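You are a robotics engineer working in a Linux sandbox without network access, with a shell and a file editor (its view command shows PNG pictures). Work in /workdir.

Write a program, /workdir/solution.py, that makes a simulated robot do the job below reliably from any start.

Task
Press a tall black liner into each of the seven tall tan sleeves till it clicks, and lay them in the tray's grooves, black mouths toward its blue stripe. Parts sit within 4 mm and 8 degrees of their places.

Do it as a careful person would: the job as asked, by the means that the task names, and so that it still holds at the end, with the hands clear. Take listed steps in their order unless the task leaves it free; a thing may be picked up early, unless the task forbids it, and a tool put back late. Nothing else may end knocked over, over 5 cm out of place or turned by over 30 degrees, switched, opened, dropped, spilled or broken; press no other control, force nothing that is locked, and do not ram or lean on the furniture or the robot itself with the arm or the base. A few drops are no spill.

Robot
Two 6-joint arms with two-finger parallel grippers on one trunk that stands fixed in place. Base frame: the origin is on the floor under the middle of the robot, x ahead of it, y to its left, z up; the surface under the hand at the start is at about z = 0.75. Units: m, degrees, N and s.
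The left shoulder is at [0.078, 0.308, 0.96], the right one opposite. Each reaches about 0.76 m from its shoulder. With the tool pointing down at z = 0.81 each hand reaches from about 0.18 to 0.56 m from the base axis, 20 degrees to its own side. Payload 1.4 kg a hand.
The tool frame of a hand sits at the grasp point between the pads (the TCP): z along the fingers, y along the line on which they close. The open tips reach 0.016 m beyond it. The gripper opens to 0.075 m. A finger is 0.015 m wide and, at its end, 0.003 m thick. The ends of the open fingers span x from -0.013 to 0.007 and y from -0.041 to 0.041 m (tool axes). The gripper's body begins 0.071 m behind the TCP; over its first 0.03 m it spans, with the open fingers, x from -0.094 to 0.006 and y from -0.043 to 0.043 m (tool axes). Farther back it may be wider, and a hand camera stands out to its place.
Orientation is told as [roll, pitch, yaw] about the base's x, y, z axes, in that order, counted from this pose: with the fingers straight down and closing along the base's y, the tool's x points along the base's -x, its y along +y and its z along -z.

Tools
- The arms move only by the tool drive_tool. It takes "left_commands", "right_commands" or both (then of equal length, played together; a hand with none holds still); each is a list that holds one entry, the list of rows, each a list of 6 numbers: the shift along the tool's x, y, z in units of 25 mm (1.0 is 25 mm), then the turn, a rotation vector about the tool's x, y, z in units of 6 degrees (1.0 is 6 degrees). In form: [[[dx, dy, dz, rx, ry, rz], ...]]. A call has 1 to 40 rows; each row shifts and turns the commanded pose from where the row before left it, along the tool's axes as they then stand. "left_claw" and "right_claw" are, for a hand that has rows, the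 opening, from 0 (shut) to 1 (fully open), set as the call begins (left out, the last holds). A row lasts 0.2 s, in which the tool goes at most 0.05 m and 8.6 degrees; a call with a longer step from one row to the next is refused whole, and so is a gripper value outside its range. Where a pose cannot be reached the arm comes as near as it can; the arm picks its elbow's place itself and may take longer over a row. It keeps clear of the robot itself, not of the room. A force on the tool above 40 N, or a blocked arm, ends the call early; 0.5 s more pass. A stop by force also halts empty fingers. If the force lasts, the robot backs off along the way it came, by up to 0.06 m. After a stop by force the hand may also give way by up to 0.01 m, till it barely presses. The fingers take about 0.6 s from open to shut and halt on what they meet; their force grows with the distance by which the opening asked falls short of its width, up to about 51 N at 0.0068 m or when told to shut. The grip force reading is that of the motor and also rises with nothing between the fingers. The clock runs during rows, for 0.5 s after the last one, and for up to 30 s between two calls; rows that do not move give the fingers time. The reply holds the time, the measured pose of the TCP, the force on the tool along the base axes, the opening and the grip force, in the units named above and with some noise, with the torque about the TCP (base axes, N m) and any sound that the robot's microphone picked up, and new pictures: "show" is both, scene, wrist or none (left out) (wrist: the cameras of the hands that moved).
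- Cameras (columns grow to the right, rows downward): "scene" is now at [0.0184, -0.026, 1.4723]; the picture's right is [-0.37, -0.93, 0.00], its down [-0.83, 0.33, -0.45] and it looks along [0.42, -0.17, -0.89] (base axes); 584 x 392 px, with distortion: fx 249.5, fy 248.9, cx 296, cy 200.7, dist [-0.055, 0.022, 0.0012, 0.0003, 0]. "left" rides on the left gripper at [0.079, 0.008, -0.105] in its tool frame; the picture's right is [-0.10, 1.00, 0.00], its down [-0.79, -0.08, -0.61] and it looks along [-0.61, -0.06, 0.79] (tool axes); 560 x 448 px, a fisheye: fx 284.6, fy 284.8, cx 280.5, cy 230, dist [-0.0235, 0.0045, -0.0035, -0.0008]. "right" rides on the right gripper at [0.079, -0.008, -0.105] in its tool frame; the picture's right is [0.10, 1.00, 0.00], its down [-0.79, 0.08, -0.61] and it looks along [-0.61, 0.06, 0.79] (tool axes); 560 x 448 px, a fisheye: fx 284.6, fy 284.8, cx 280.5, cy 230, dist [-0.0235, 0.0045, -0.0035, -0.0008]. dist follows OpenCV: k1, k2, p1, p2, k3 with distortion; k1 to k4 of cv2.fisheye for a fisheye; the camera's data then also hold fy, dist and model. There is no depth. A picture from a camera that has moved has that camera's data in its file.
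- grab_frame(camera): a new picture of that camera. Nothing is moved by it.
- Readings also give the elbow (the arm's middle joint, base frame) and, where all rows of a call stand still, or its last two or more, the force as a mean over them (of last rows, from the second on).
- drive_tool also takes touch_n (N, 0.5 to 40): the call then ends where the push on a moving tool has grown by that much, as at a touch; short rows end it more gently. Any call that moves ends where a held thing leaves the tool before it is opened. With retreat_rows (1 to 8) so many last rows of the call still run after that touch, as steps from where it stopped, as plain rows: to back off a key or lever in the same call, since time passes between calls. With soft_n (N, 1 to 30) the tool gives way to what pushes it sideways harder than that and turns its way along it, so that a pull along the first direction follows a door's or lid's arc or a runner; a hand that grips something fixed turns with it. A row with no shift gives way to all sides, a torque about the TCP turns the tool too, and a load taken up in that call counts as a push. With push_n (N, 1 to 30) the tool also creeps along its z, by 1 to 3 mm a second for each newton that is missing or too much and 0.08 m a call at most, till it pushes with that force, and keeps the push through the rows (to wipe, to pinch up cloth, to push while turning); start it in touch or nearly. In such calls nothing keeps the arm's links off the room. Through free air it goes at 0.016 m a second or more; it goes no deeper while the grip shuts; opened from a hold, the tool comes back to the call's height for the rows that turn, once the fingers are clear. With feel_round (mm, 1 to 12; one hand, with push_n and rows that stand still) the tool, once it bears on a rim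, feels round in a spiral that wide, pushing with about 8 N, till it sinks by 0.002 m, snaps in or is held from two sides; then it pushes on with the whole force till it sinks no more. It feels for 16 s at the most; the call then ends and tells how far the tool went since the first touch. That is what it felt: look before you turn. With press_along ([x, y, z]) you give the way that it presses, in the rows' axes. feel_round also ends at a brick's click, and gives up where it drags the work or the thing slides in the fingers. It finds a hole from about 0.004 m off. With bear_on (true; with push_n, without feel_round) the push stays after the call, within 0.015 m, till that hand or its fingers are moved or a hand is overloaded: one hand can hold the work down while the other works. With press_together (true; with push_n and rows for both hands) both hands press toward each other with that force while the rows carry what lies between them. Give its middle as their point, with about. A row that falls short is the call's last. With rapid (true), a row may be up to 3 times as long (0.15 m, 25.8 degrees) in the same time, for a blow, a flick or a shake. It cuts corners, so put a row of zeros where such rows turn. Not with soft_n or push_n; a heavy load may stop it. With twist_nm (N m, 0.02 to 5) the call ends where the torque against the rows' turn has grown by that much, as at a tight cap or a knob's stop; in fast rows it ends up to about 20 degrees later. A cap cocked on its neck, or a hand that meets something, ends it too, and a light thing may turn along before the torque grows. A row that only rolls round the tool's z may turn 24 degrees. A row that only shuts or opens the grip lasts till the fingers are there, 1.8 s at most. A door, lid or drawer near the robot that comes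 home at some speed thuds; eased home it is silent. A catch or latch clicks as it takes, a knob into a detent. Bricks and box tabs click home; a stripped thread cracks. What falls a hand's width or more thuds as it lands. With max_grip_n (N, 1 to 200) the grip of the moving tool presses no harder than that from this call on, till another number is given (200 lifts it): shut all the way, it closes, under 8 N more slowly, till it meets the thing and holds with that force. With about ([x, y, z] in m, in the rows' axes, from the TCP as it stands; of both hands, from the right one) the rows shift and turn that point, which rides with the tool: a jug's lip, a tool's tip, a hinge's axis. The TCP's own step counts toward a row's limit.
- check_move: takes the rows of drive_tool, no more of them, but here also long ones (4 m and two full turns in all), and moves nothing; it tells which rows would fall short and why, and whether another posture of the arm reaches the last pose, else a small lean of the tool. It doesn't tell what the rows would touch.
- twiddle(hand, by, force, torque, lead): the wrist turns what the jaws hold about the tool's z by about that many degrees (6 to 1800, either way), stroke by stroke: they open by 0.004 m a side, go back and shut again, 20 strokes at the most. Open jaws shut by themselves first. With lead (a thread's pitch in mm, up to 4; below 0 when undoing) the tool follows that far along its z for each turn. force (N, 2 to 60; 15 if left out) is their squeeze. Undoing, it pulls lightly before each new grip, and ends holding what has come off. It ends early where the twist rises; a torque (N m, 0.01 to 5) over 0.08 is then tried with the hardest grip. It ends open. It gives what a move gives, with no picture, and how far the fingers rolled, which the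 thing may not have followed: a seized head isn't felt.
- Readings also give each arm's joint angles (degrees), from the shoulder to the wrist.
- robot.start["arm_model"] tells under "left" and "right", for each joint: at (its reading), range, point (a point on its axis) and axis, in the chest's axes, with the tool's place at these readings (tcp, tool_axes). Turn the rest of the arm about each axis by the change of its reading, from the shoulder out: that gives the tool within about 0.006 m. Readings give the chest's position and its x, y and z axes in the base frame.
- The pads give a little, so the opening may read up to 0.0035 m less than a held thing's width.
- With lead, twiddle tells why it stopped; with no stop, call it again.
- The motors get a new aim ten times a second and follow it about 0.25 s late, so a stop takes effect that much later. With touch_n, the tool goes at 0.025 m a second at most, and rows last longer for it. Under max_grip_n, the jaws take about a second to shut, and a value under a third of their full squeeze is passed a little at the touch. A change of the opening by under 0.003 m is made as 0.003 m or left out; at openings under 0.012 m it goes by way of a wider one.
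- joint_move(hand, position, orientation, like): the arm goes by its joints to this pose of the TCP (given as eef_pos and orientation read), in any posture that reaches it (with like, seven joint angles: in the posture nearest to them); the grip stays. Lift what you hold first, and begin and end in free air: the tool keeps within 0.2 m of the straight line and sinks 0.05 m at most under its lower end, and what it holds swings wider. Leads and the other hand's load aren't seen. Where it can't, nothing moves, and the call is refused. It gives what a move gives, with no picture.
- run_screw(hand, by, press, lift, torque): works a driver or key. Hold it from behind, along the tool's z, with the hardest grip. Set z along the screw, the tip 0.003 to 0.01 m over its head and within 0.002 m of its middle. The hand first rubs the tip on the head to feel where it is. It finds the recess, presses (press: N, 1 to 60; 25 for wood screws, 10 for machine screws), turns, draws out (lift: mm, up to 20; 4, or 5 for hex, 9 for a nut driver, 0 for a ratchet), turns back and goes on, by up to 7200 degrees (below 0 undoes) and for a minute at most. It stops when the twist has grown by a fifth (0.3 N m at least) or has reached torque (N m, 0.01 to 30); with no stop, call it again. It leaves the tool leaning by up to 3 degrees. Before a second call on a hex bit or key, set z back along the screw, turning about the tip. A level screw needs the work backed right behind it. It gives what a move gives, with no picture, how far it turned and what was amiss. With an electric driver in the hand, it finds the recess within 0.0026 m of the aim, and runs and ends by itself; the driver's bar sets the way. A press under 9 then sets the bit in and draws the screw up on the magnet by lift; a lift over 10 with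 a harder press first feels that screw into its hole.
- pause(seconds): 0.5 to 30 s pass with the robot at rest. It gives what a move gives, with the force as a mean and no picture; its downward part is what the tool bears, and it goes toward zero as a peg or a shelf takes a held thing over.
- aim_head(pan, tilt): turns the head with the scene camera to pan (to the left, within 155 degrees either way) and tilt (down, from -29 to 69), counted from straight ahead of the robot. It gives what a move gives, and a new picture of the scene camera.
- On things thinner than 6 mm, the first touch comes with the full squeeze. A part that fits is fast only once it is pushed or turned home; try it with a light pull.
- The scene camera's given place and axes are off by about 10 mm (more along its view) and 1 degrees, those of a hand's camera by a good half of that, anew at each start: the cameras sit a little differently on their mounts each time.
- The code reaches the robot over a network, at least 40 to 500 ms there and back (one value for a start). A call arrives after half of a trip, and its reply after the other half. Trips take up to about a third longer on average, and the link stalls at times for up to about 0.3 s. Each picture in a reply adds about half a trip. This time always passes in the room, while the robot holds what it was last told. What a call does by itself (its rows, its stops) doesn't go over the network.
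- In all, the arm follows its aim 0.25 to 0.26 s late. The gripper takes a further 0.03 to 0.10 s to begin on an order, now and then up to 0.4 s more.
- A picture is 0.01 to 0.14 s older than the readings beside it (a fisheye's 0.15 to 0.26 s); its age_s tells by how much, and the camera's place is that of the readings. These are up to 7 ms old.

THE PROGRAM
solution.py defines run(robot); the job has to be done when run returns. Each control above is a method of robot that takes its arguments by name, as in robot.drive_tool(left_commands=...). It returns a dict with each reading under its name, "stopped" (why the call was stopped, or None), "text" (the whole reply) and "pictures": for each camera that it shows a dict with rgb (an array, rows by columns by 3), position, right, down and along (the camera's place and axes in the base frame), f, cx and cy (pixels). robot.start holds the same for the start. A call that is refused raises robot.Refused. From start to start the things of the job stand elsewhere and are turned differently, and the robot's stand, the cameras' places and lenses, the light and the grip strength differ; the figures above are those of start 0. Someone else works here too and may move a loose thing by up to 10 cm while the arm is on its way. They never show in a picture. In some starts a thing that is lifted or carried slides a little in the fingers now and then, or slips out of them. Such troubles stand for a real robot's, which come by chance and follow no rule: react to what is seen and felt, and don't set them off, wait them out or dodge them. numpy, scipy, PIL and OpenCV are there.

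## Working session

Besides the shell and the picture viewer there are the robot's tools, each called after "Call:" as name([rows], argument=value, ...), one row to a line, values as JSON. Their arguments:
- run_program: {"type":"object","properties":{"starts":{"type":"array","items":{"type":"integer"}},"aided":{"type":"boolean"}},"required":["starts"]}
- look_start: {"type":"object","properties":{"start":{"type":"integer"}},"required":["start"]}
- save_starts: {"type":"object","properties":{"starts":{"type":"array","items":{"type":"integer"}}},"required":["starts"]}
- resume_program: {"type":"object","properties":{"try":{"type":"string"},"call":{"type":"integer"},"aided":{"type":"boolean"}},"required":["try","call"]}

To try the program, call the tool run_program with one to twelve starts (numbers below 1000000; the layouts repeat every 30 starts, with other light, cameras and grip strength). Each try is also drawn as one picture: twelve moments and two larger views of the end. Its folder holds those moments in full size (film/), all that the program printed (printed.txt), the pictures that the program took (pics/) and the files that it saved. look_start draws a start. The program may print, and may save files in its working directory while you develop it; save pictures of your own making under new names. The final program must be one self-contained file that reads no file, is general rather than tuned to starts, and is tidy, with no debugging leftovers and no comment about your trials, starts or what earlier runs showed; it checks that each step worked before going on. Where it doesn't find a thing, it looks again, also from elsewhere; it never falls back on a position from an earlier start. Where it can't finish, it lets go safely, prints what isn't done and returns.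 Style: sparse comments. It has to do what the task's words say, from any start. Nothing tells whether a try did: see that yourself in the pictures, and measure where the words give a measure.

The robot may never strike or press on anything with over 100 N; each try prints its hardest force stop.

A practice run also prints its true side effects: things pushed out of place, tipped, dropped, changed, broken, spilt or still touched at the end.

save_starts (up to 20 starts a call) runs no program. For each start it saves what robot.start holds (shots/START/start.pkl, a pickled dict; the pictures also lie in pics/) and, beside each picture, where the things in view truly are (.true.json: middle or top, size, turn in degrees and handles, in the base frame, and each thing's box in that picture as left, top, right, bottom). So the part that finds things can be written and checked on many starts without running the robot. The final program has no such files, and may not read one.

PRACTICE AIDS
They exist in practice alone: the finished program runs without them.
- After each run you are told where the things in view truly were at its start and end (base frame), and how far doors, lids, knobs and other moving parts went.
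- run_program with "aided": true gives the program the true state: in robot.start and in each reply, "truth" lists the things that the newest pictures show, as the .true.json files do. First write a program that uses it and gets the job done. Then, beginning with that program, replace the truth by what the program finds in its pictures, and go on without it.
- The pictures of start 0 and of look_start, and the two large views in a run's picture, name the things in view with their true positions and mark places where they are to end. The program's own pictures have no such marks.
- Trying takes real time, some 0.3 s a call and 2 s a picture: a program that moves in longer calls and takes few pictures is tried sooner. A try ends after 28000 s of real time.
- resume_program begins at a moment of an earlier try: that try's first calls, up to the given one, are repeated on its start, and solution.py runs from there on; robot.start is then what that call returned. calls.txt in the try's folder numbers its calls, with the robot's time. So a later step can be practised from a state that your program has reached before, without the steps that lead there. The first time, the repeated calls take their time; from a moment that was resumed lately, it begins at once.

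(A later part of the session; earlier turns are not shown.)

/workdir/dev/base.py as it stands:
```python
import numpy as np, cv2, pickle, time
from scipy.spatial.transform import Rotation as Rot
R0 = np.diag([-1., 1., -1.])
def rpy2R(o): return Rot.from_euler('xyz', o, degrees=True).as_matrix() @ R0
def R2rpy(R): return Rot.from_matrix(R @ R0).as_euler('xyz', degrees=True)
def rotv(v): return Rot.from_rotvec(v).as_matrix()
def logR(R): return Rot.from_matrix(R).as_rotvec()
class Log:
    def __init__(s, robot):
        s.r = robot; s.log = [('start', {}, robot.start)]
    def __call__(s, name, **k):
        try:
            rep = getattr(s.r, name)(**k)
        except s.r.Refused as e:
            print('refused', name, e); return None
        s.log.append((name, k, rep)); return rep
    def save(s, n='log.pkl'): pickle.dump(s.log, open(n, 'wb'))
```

Call:
run_program(starts=[0], aided=true)

```text
start 0: the program ran to its end; ended at 65 s after 69 calls; force stops 0; side effects: none; picture: runs/004_start0/film.png
truly, at the start (base frame, m): striped grooved tray middle [0.238, -0.129, 0.756], turned -91.0 degrees; tall tan sleeve middle [0.503, 0.184, 0.783], turned -89.0 degrees; tall tan sleeve middle [0.507, 0.13, 0.783], turned -89.0 degrees; tall tan sleeve middle [0.503, 0.076, 0.783], turned -89.0 degrees; tall tan sleeve middle [0.507, 0.022, 0.783], turned -89.0 degrees; tall tan sleeve middle [0.429, 0.022, 0.783], turned -89.0 degrees; tall tan sleeve middle [0.431, 0.165, 0.766], turned -80.0 degrees; tall tan sleeve middle [0.432, 0.101, 0.766], turned -95.0 degrees; tall black liner middle [0.491, -0.065, 0.76], turned -79.0 degrees; tall black liner middle [0.34, -0.117, 0.761], turned -140.0 degrees; tall black liner middle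 [0.523, -0.35, 0.76], turned -53.0 degrees; tall black liner middle [0.59, -0.346, 0.761], turned -127.0 degrees; tall black liner middle [0.333, -0.219, 0.761], turned -95.0 degrees; tall black liner middle [0.522, -0.139, 0.761], turned -167.0 degrees; tall black liner middle [0.395, -0.449, 0.761], turned -4.0 degrees; liner rack middle [0.44, -0.275, 0.758], turned -90.0 degrees
truly, at the end (base frame, m): striped grooved tray middle [0.238, -0.129, 0.756], turned -91.0 degrees; tall tan sleeve middle [0.503, 0.184, 0.783], turned -89.0 degrees; tall tan sleeve middle [0.507, 0.13, 0.783], turned -89.0 degrees; tall tan sleeve middle [0.503, 0.076, 0.783], turned -89.0 degrees; tall tan sleeve middle [0.507, 0.022, 0.783], turned -89.0 degrees; tall tan sleeve middle [0.429, 0.022, 0.783], turned -89.0 degrees; tall tan sleeve middle [0.431, 0.165, 0.766], turned -80.0 degrees; tall tan sleeve middle [0.432, 0.101, 0.766], turned -95.0 degrees; tall black liner middle [0.491, -0.065, 0.76], turned -79.0 degrees; tall black liner middle [0.34, -0.117, 0.761], turned -140.0 degrees; tall black liner middle [0.523, -0.35, 0.76], turned -53.0 degrees; tall black liner middle [0.59, -0.346, 0.761], turned -127.0 degrees; tall black liner middle [0.333, -0.219, 0.761], turned -95.0 degrees; tall black liner middle [0.522, -0.139, 0.761], turned -167.0 degrees; tall black liner middle [0.395, -0.449, 0.761], turned -4.0 degrees; grey sleeve tray middle [0.458, 0.102, 0.758], turned -89.0 degrees
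-0.9, -2.9] 36.7
z -1 [0.2981, -0.1522, 0.9636] [0.4, 0.0, 0.1] [-0.3, -0.3, -1.0] 37.7
z -1 [0.2974, -0.1528, 0.9641] [0.3, 0.1, 0.0] [-0.4, -0.9, -2.1] 38.7
z -1 [0.2981, -0.1526, 0.9659] [0.3, 0.0, 0.0] [-0.4, -0.1, -1.4] 39.7
z -1 [0.2979, -0.1524, 0.9664] [0.3, 0.1, 0.1] [-0.6, 0.4, -0.6] 40.7
taken
dict_keys(['stopped', 'text', 'taken', 'truth', 'pictures'])
right (0.3, -0.15, 0.9) (0, 0, 0) -> [0.3012, -0.1499, 0.9021] [0.4, -0.3, 0.1] [27.7, 13.0, 0.0, 107.9, 58.6, 89.8, 27.6] [0.5, 1.3, -0.3] 42.2 None
right (0.24, -0.13, 0.8) (0, 0, 0) -> [0.2428, -0.1285, 0.8025] [0.6, -0.3, 0.1] [36.9, 16.6, 0.0, 129.6, 33.3, 89.7, 36.8] [1.3, -0.6, 1.4] 44.0 None
right (0.33, -0.22, 0.83) (0, 0, 0) -> [0.3295, -0.2193, 0.8296] [0.1, -0.4, 0.2] [14.5, 20.1, 0.0, 116.7, 42.8, 90.0, 14.3] [-5.8, -0.4, 0.6] 45.6 None
right (0.33, -0.22, 0.79) (0, 0, 90) -> [0.3307, -0.2212, 0.7907] [-0.2, -0.1, 89.5] [24.4, 21.1, 0.0, 126.6, 32.0, 90.0, -65.2] [1.0, -0.1, 1.3] 47.5 None
right (0.33, -0.22, 0.87) (0, 0, 0) -> [0.3276, -0.2192, 0.867] [-0.2, 0.7, 0.8] [14.7, 16.8, 0.0, 111.9, 52.0, 90.0, 13.8] [-1.2, 0.3, -1.7] 49.3 None
right (0.44, -0.08, 0.87) (0, 0, 0) -> [0.4402, -0.0811, 0.8721] [0.4, -0.3, 0.3] [27.2, 50.6, 0.0, 56.6, 72.4, 89.8, 27.0] [-6.8, -2.8, -1.3] 50.9 None
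right (0.44, -0.08, 0.8) (0, 0, 0) -> [0.441, -0.0792, 0.8027] [0.4, -0.2, 0.3] [27.4, 54.6, 0.0, 65.2, 59.9, 89.8, 27.1] [7.1, 3.7, 0.2] 52.3 None
right (0.44, -0.08, 0.87) (0, -30, 0) -> [0.4414, -0.0801, 0.8682] [0.0, -29.5, -0.1] [33.1, 26.4, 0.0, 99.5, 28.7, 105.6, 29.6] [4.0, 2.1, 0.5] 54.0 None
right (0.43, 0.02, 0.86) (0, -10, 30) -> [0.4308, 0.0185, 0.862] [-0.3, -10.3, 29.8] [40.5, 55.4, 0.0, 49.2, 65.3, 92.2, 10.5] [-9.1, -7.6, -2.6] 56.0 None
right (0.36, -0.1, 0.95) (0, 0, 0) -> [0.3612, -0.1001, 0.9496] [-0.2, -0.6, 0.4] [30.3, 28.4, 0.0, 75.8, 75.4, 90.5, 29.9] [4.4, 2.1, 1.6] 57.6 None
left (0.43, 0.13, 0.9) (0, 0, 0) -> [0.4276, 0.1289, 0.9007] [-0.2, 0.1, -0.5] [22.5, 41.2, 0.0, 66.5, 72.3, 89.8, 22.1] [-9.5, 3.7, -2.0] 59.5 None
left (0.43, 0.13, 0.83) (0, 0, 0) -> [0.4306, 0.1268, 0.8325] [-0.4, -0.2, -0.3] [22.6, 44.9, 0.0, 75.8, 58.9, 89.7, 22.2] [0.0, -1.0, 1.9] 61.0 None
left (0.4, 0.13, 0.87) (0, -30, -20) -> [0.4017, 0.1289, 0.869] [-0.7, -29.7, -19.6] [27.2, 12.8, 0.0, 118.7, 18.9, 93.1, 6.6] [3.6, -1.1, 0.8] 62.9 None
left (0.35, 0.13, 0.95) (0, -30, -90) -> [0.3488, 0.13, 0.9463] [-0.6, -29.7, -89.7] [23.4, 6.8, 0.0, 105.5, 55.4, 62.7, -63.4] [-3.0, 0.0, -3.4] 64.6 None
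```

```bash
cd /workdir; ls runs/004_start0 runs/004_start0/pics | head -40 | tr '\n' ' '; head -62 runs/004_start0/printed.txt; ls
```

```text
runs/004_start0: calls.txt film film.png log.pkl pics printed.txt solution.py  runs/004_start0/pics: 000_left.json 000_left.png 000_right.json 000_right.png 000_scene.json 000_scene.png 048_right.json 048_right.png 050_right.json 050_right.png 052_right.json 052_right.png 055_right.json 055_right.png 057_right.json 057_right.png 061_right.json 061_right.png 063_right.json 063_right.png 065_right.json 065_right.png 068_right.json 068_right.png 070_right.json 070_right.png 072_left.json 072_left.png 074_left.json 074_left.png /workdir/runs/004_start0 ['.link', 'solution.py', 'printed.txt', 'pics']
clock: 1.3
left_eef_pos: [0.2862, 0.4273, 0.9643]
left_orientation: [0.8, -0.2, 0.2]
left_ft_force: [-1.0, -0.2, -0.2]
left_mean force: [-0.07, 0.18, -0.12]
left_moment: [0.01, 0.0, 0.02]
left_opening: 0.075
left_gripper_force: 0.0
left_joint angles: [-24.9, 5.4, 0.0, 102.4, 71.6, 90.7, -24.7]
left_elbow: [0.1009, 0.3189, 1.2229]
right_eef_pos: [0.2983, -0.151, 0.967]
right_orientation: [0.5, -0.2, 0.0]
right_ft_force: [0.2, 0.0, 1.4]
right_mean force: [0.29, 0.02, -0.22]
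right_moment: [-0.01, 0.0, -0.02]
right_opening: 0.075
right_gripper_force: 0.1
right_joint angles: [27.6, 10.0, 0.0, 96.7, 72.9, 89.7, 27.6]
right_elbow: [0.1181, -0.27, 1.2201]
right joints allow a turn about the tool's z of: [90.0, -150.0]
chest position: [0.0001, 0.0, 0.96]
chest axes: [[1.0, 0.0, 0.0], [0.0, 1.0, 0.0], [0.0, 0.0, 1.0]]
head pan, tilt: [-22.0, 63.4]
[0.2983, -0.151, 0.967] [0.5, -0.2, 0.0] 2.6
[0.2983, -0.1509, 0.967] [0.5, -0.2, 0.0] 4.0
[0.2983, -0.1509, 0.967] [0.5, -0.2, 0.0] 5.4
y 1 [0.298, -0.1502, 0.9668] [0.5, -0.2, 0.0] [-0.3, -0.7, 0.3] 6.5
y 1 [0.298, -0.1501, 0.9669] [0.5, -0.2, -0.1] [1.1, 1.2, 0.4] 7.5
y 1 [0.2976, -0.1488, 0.9669] [0.5, -0.2, 0.1] [-2.3, -1.9, -1.6] 8.4
y 1 [0.2979, -0.1478, 0.9668] [0.5, -0.2, 0.1] [-2.0, -2.3, -0.8] 9.4
y 1 [0.2973, -0.1469, 0.967] [0.5, -0.2, 0.1] [-1.1, -0.2, 0.2] 10.3
y 1 [0.2979, -0.146, 0.967] [0.5, -0.3, 0.1] [-1.7, -1.5, -1.5] 11.3
y 1 [0.2976, -0.1449, 0.9677] [0.6, -0.4, 0.1] [-1.5, -2.7, -1.2] 12.3
y 1 [0.2973, -0.1437, 0.9668] [0.5, -0.3, 0.1] [-1.5, -1.2, -0.6] 13.3
y -1 [0.2975, -0.1441, 0.9669] [0.5, -0.2, 0.1] [-1.8, -0.9, -1.2] 14.2
y -1 [0.298, -0.1448, 0.967] [0.5, -0.3, 0.0] [-0.4, -0.1, -1.4] 15.2
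y -1 [0.2978, -0.1454, 0.9672] [0.5, -0.2, 0.0] [-1.9, -0.2, -1.3] 16.1
y -1 [0.2978, -0.1449, 0.9673] [0.5, -0.3, 0.1] [4.6, 1.7, 1.8] 17.2
y -1 [0.2987, -0.1467, 0.967] [0.5, -0.2, 0.0] [0.1, 0.8, 0.5] 18.2
y -1 [0.2992, -0.1478, 0.9669] [0.5, -0.2, -0.1] [0.4, 0.9, -0.1] 19.1
y -1 [0.2991, -0.1483, 0.9669] [0.5, -0.2, 0.0] [1.3, 0.7, 0.5] 20.1
y -1 [0.2987, -0.1489, 0.9665] [0.5, -0.1, 0.1] [4.7, 1.0, 1.7] 21.0
y -1 [0.2986, -0.1506, 0.9662] [0.4, 0.0, 0.0] [0.9, 0.7, 1.2] 22.0
y -1 [0.2988, -0.152, 0.9661] [0.4, -0.1, 0.0] [5.1, 3.6, 1.6] 22.9
z 1 [0.2979, -0.1524, 0.9656] [0.3, 0.1, 0.0] [1.6, 1.8, 1.2] 23.9
z 1 [0.2982, -0.1518, 0.965] [0.4, -0.1, 0.0] [0.6, 0.2, 0.3] 24.9
z 1 [0.2975, -0.1522, 0.9627] [0.3, 0.1, 0.0] [0.8, 0.9, 1.3] 25.9
z 1 [0.2976, -0.1523, 0.9627] [0.3, 0.1, 0.0] [0.1, 0.8, 0.7] 26.9
z 1 [0.2979, -0.1523, 0.962] [0.4, 0.0, 0.0] [1.3, 0.8, 0.8] 27.9
z 1 [0.2984, -0.152, 0.9617] [0.4, -0.1, 0.0] [0.7, 0.4, 0.1] 28.8
z 1 [0.2976, -0.1524, 0.9596] [0.3, 0.1, 0.0] [1.4, 1.2, 0.4] 29.8
z 1 [0.2979, -0.1522, 0.9589] [0.4, 0.0, 0.0] [0.0, 1.1, 0.3] 30.8
z -1 [0.2978, -0.1527, 0.9591] [0.4, 0.0, 0.0] [0.2, 1.4, -0.1] 31.7
z -1 [0.2979, -0.1526, 0.959] [0.4, 0.0, 0.0] [0.0, 1.4, -0.3] 32.7
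z -1 [0.2977, -0.1524, 0.9596] [0.4, 0.0, 0.1] [1.1, 1.0, -1.0] 33.7
z -1 [0.2978, -0.1525, 0.9609] [0.4, 0.0, 0.1] [1.7, -0.1, -0.6] 34.7
z -1 [0.2978, -0.1525, 0.9614] [0.3, 0.1, 0.0] [-1.4, -1.2, -1.8] 35.6
z -1 [0.2976, -0.1517, 0.9637] [0.4, 0.0, 0.2] [-1.1, -0.9, -2.9] 36.7
z -1 [0.2981, -0.1522, 0.9636] [0.4, 0.0, 0.1] [-0.3, -0.3, -1.0] 37.7
z -1 [0.2974, -0.1528, 0.9641] [0.3, 0.1, 0.0] [-0.4, -0.9, -2.1] 38.7
z -1 [0.2981, -0.1526, 0.9659] [0.3, 0.0, 0.0] [-0.4, -0.1, -1.4] 39.7
dev
lay.py
pics
runs
shots
solution.py
start0
view
```

```bash
cd /workdir; cat > dev/sheet.py <<'E'
import pickle,sys,numpy as np,cv2
def pics(run):
    log=pickle.load(open(f'/workdir/runs/{run}/log.pkl','rb'))
    out=[]
    for i,(n,k,r) in enumerate(log):
        for c,p in (r.get('pictures') or {}).items(): out.append((i,c,p))
    return out
def sheet(ims,name,cols=3,scale=1.0,labels=None):
    ims=[cv2.resize(np.ascontiguousarray(i),None,fx=scale,fy=scale,interpolation=cv2.INTER_CUBIC if scale>1 else cv2.INTER_AREA) for i in ims]
    h=max(i.shape[0] for i in ims); w=max(i.shape[1] for i in ims)
    rows=(len(ims)+cols-1)//cols
    W=np.zeros((rows*h,cols*w,3),np.uint8)
    for k,i in enumerate(ims):
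        if i.ndim==2: i=np.dstack([i]*3)
        i=i.copy()
        if labels: cv2.putText(i,str(labels[k]),(4,16),0,0.55,(255,255,0),2)
        W[k//cols*h:k//cols*h+i.shape[0],k%cols*w:k%cols*w+i.shape[1]]=i
    cv2.imwrite(f'/workdir/view/{name}.png',W[...,::-1])
E
cd dev; python3 -c "
from sheet import *
P=pics('004_start0')[3:]
print([(i,c) for i,c,p in P])
sheet([p['rgb'] for i,c,p in P[1:10]],'a',labels=[i for i,c,p in P[1:10]])
sheet([p['rgb'] for i,c,p in P[10:]],'b',labels=[i for i,c,p in P[10:]])
"
```

```text
[(41, 'right'), (43, 'right'), (45, 'right'), (47, 'right'), (49, 'right'), (52, 'right'), (54, 'right'), (56, 'right'), (58, 'right'), (60, 'right'), (62, 'left'), (64, 'left'), (66, 'left'), (68, 'left'), (69, 'scene')]
```

View /workdir/view/a.png

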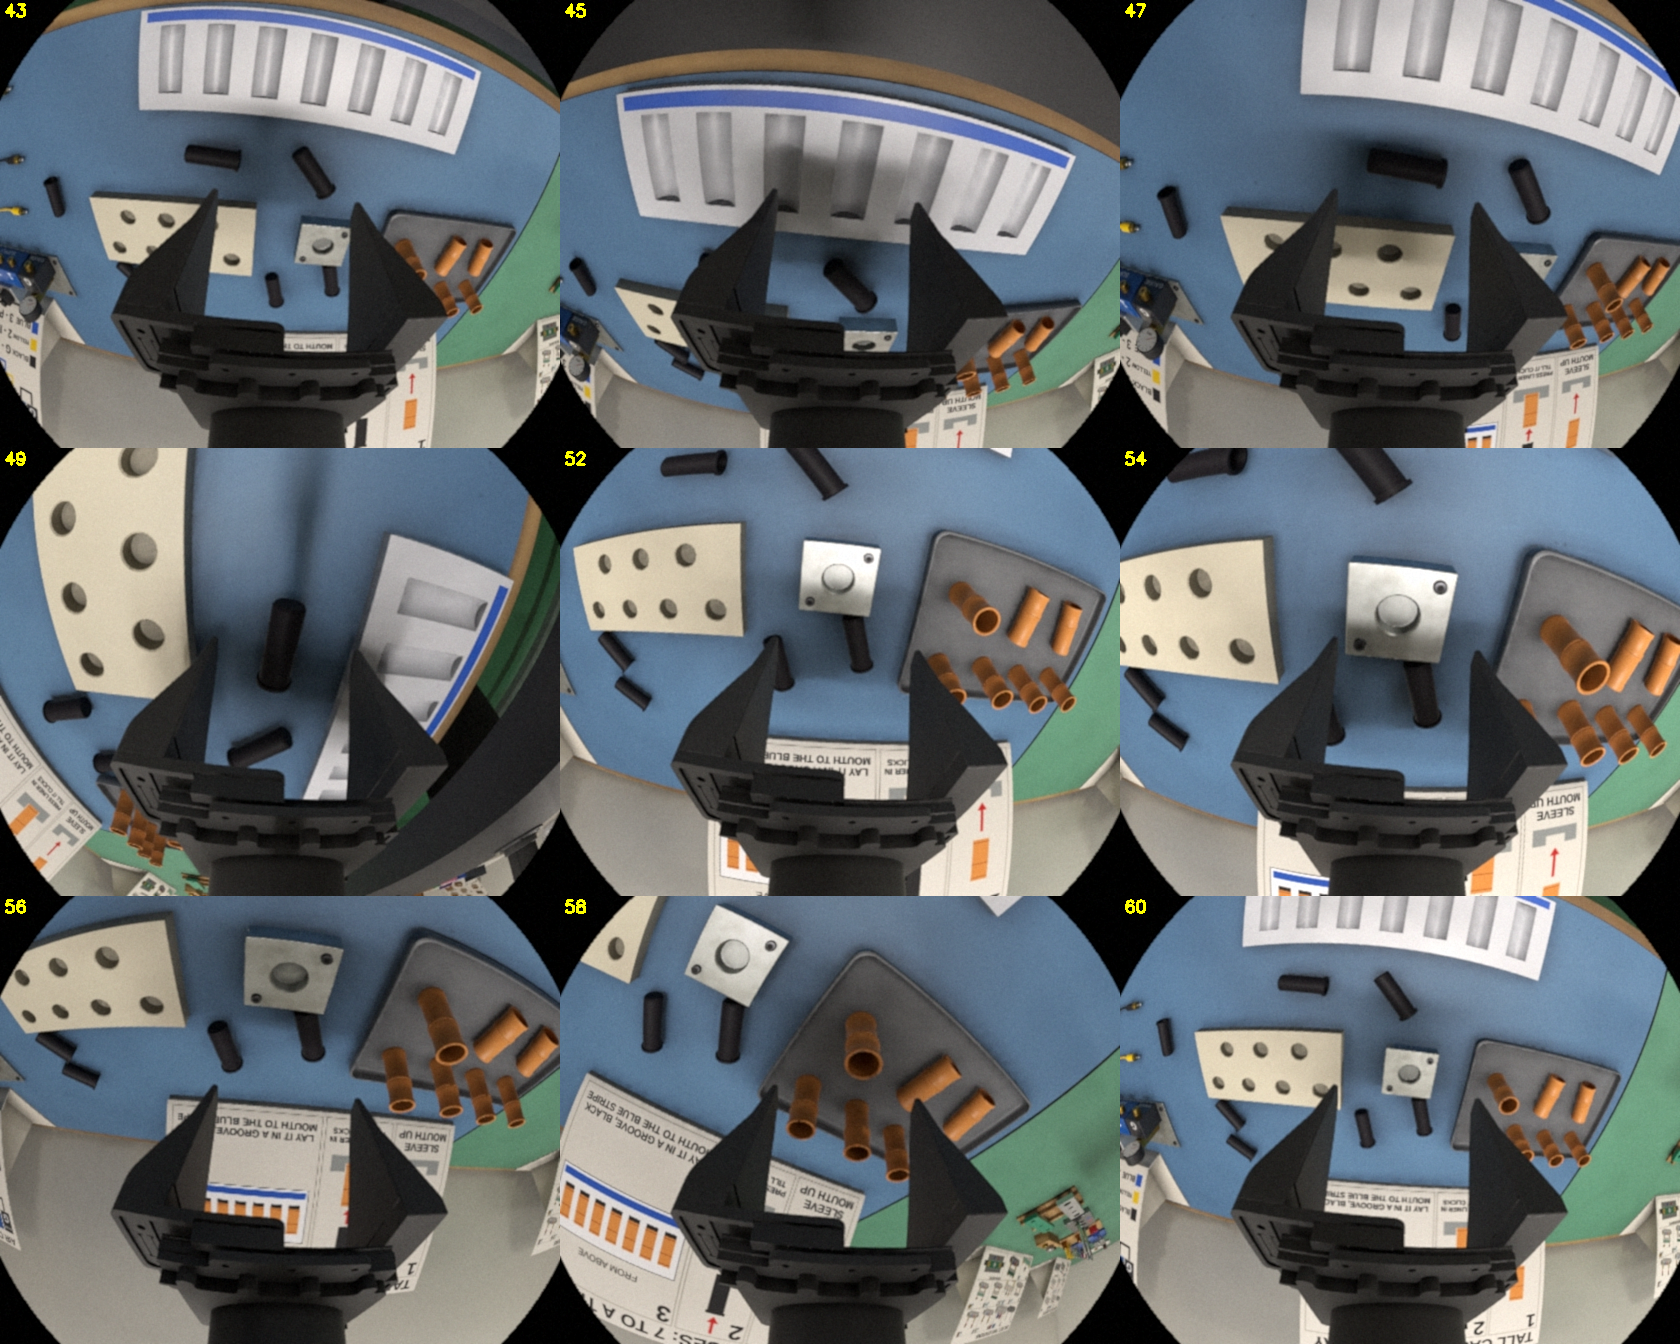

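View /workdir/view/b.png

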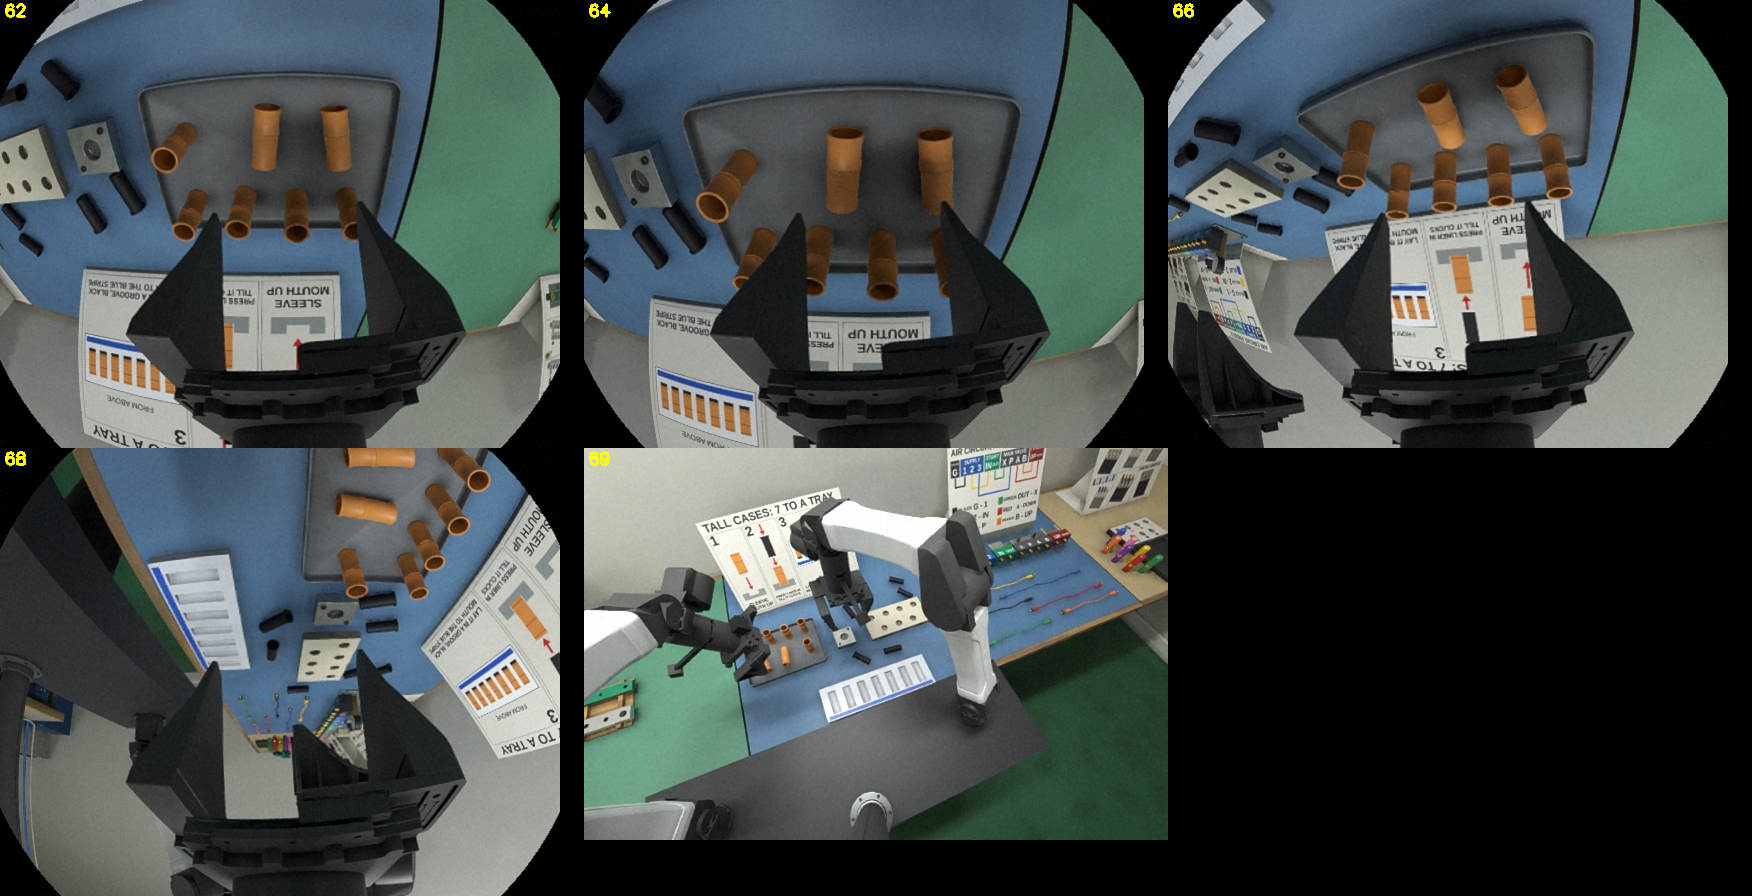

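```bash
cd /workdir/dev; python3 -c "
from sheet import *
P={i:p for i,c,p in pics('004_start0')}
def g(im,gm=0.6): return (255*(im/255.)**gm).astype(np.uint8)
sheet([g(P[49]['rgb'][130:270,210:350],.5),g(P[47]['rgb'][100:240,215:355],.5),P[54]['rgb'][90:230,210:350],g(P[64]['rgb'][100:240,95:235]),g(P[64]['rgb'][100:240,200:340]),g(P[58]['rgb'][90:230,230:370]),P[45]['rgb'][90:230,190:330],P[49]['rgb'][100:240,370:510],g(P[54]['rgb'][140:280,390:530])],'a',scale=4)
"
```

```text
(no output)
```

View /workdir/view/a.png

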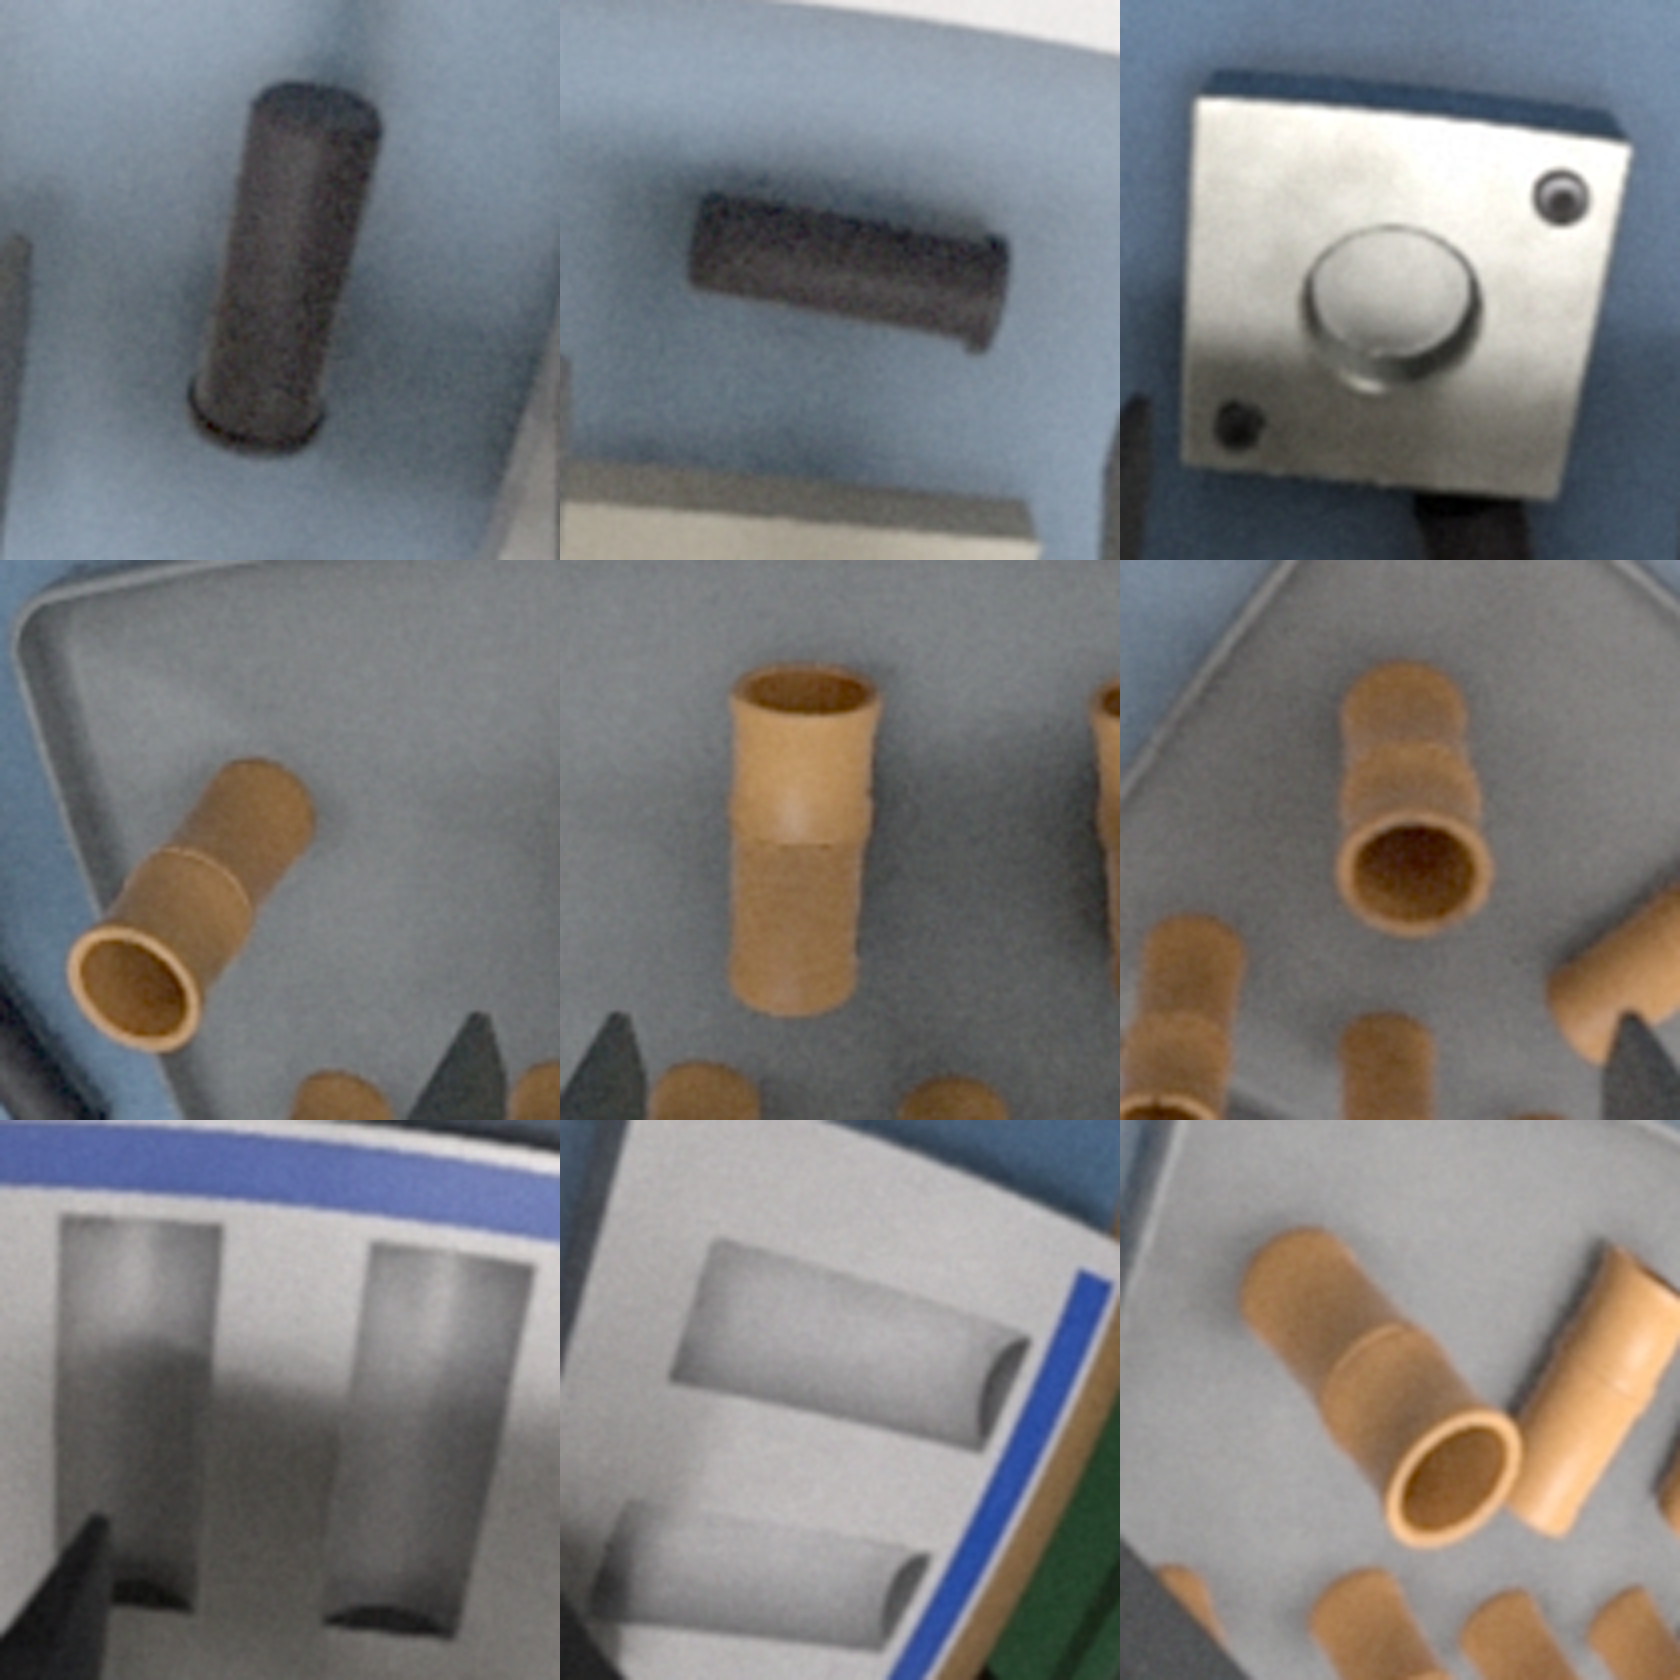

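```bash
cd /workdir/dev; python3 -c "
from sheet import *
ims=[pickle.load(open(f'../shots/{s}/start.pkl','rb'))['pictures']['right']['rgb'][:340] for s in range(1,31)]
sheet(ims,'a',cols=5,scale=.66,labels=list(range(1,31)))
for s in range(0,40,3):
    p=pickle.load(open(f'../shots/{s}/start.pkl','rb'))['pictures']
    print(s,[(p[c]['f'],p[c]['fy'],p[c]['cx'],p[c]['cy'],list(map(float,p[c]['dist']))) for c in ['left','right']])
"
```

```text
0 [(284.6, 284.8, 280.5, 230.0, [-0.0235, 0.0045, -0.0035, -0.0008]), (284.6, 284.8, 280.5, 230.0, [-0.0235, 0.0045, -0.0035, -0.0008])]
3 [(284.6, 284.8, 280.5, 230.0, [-0.0235, 0.0045, -0.0035, -0.0008]), (284.6, 284.8, 280.5, 230.0, [-0.0235, 0.0045, -0.0035, -0.0008])]
6 [(284.6, 284.8, 280.5, 230.0, [-0.0235, 0.0045, -0.0035, -0.0008]), (284.6, 284.8, 280.5, 230.0, [-0.0235, 0.0045, -0.0035, -0.0008])]
9 [(284.6, 284.8, 280.5, 230.0, [-0.0235, 0.0045, -0.0035, -0.0008]), (284.6, 284.8, 280.5, 230.0, [-0.0235, 0.0045, -0.0035, -0.0008])]
12 [(284.6, 284.8, 280.5, 230.0, [-0.0235, 0.0045, -0.0035, -0.0008]), (284.6, 284.8, 280.5, 230.0, [-0.0235, 0.0045, -0.0035, -0.0008])]
15 [(284.6, 284.8, 280.5, 230.0, [-0.0235, 0.0045, -0.0035, -0.0008]), (284.6, 284.8, 280.5, 230.0, [-0.0235, 0.0045, -0.0035, -0.0008])]
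18 [(284.6, 284.8, 280.5, 230.0, [-0.0235, 0.0045, -0.0035, -0.0008]), (284.6, 284.8, 280.5, 230.0, [-0.0235, 0.0045, -0.0035, -0.0008])]
21 [(284.6, 284.8, 280.5, 230.0, [-0.0235, 0.0045, -0.0035, -0.0008]), (284.6, 284.8, 280.5, 230.0, [-0.0235, 0.0045, -0.0035, -0.0008])]
24 [(284.6, 284.8, 280.5, 230.0, [-0.0235, 0.0045, -0.0035, -0.0008]), (284.6, 284.8, 280.5, 230.0, [-0.0235, 0.0045, -0.0035, -0.0008])]
27 [(284.6, 284.8, 280.5, 230.0, [-0.0235, 0.0045, -0.0035, -0.0008]), (284.6, 284.8, 280.5, 230.0, [-0.0235, 0.0045, -0.0035, -0.0008])]
30 [(284.6, 284.8, 280.5, 230.0, [-0.0235, 0.0045, -0.0035, -0.0008]), (284.6, 284.8, 280.5, 230.0, [-0.0235, 0.0045, -0.0035, -0.0008])]
33 [(284.6, 284.8, 280.5, 230.0, [-0.0235, 0.0045, -0.0035, -0.0008]), (284.6, 284.8, 280.5, 230.0, [-0.0235, 0.0045, -0.0035, -0.0008])]
36 [(284.6, 284.8, 280.5, 230.0, [-0.0235, 0.0045, -0.0035, -0.0008]), (284.6, 284.8, 280.5, 230.0, [-0.0235, 0.0045, -0.0035, -0.0008])]
39 [(284.6, 284.8, 280.5, 230.0, [-0.0235, 0.0045, -0.0035, -0.0008]), (284.6, 284.8, 280.5, 230.0, [-0.0235, 0.0045, -0.0035, -0.0008])]
```

View /workdir/view/a.png

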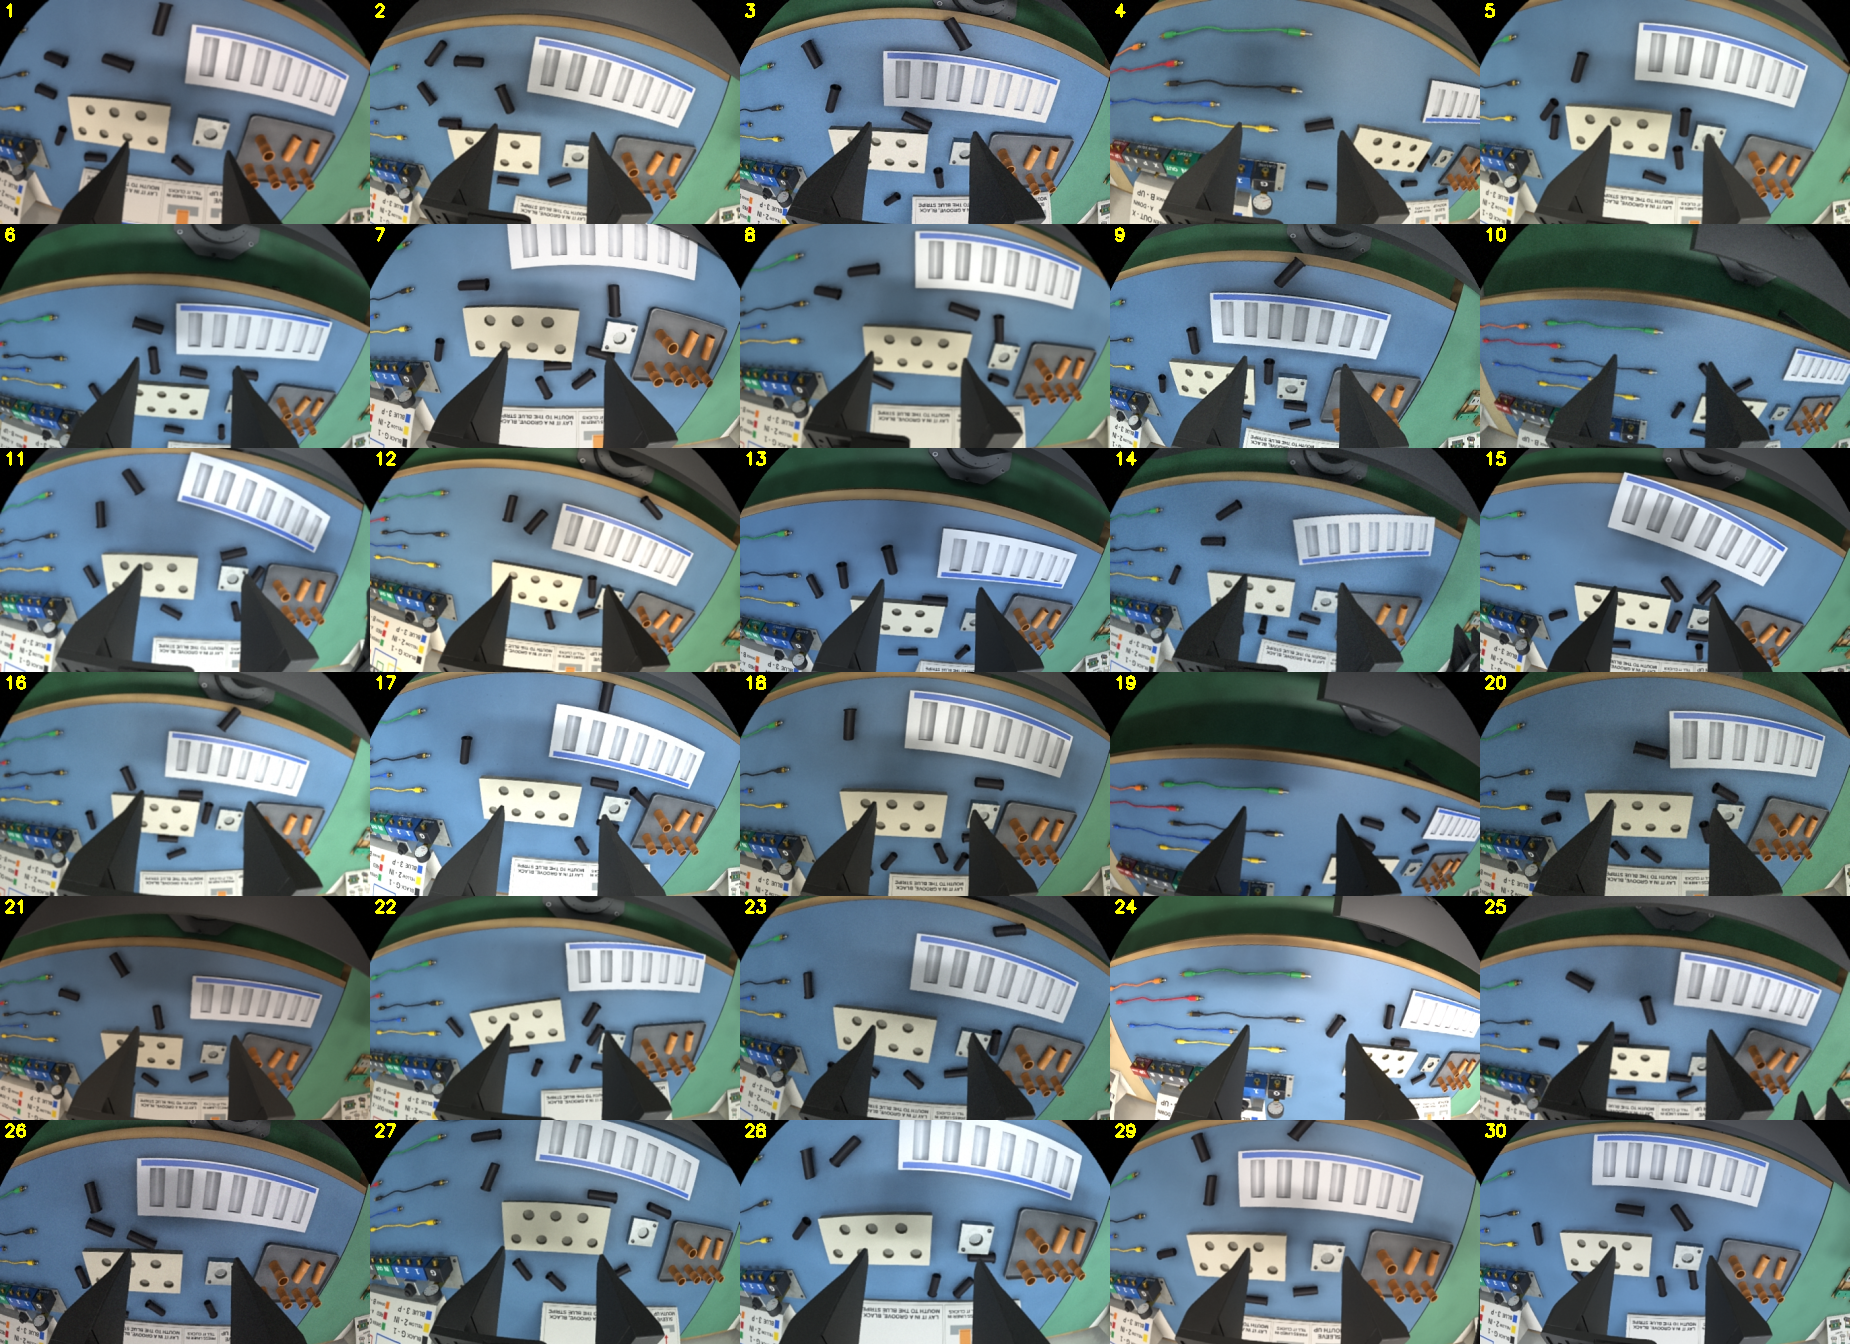

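```bash
cd /workdir/dev && cat > e2.py <<'E'
def run(robot):
    L = Log(robot)
    rng = np.random.default_rng(1)
    def go(h, p, o, pic=True):
        r = L('joint_move', hand=h, position=list(map(float,p)), orientation=list(map(float,o)))
        if r is None: return False
        L('pause', seconds=0.5)
        if pic: L('grab_frame', camera=h)
        return True
    for h, home, other in (('right', (.3,-.45,1.0), None), ('left', (.28,.43,1.0), None)):
        n = 0
        while n < 45:
            yaw = rng.uniform(-120, 120); pitch = rng.uniform(-35, 45); roll = rng.uniform(-35, 35)
            R = rotv([0,0,np.radians(yaw)]) @ rotv([0,np.radians(pitch),0]) @ rotv([np.radians(roll),0,0]) @ R0
            p = np.array([rng.uniform(.24,.5), rng.uniform(-.35,.05) if h=='right' else rng.uniform(-.15,.2), rng.uniform(.9,.98)])
            c = p + R @ [.079,0,-.105]
            ok = True
            for T in ([.24,-.13,.76],[.44,-.27,.76]):
                d = R.T @ (np.array(T)-c); d /= np.linalg.norm(d)
                if d @ [-.15,0,.99] < np.cos(np.radians(38)): ok = False
            if not ok: continue
            n += go(h, p, R2rpy(R))
        go(h, home, (0,0,0), False)
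    L.save()
E
cat base.py e2.py > ../solution.py
```

```text
(no output)
```

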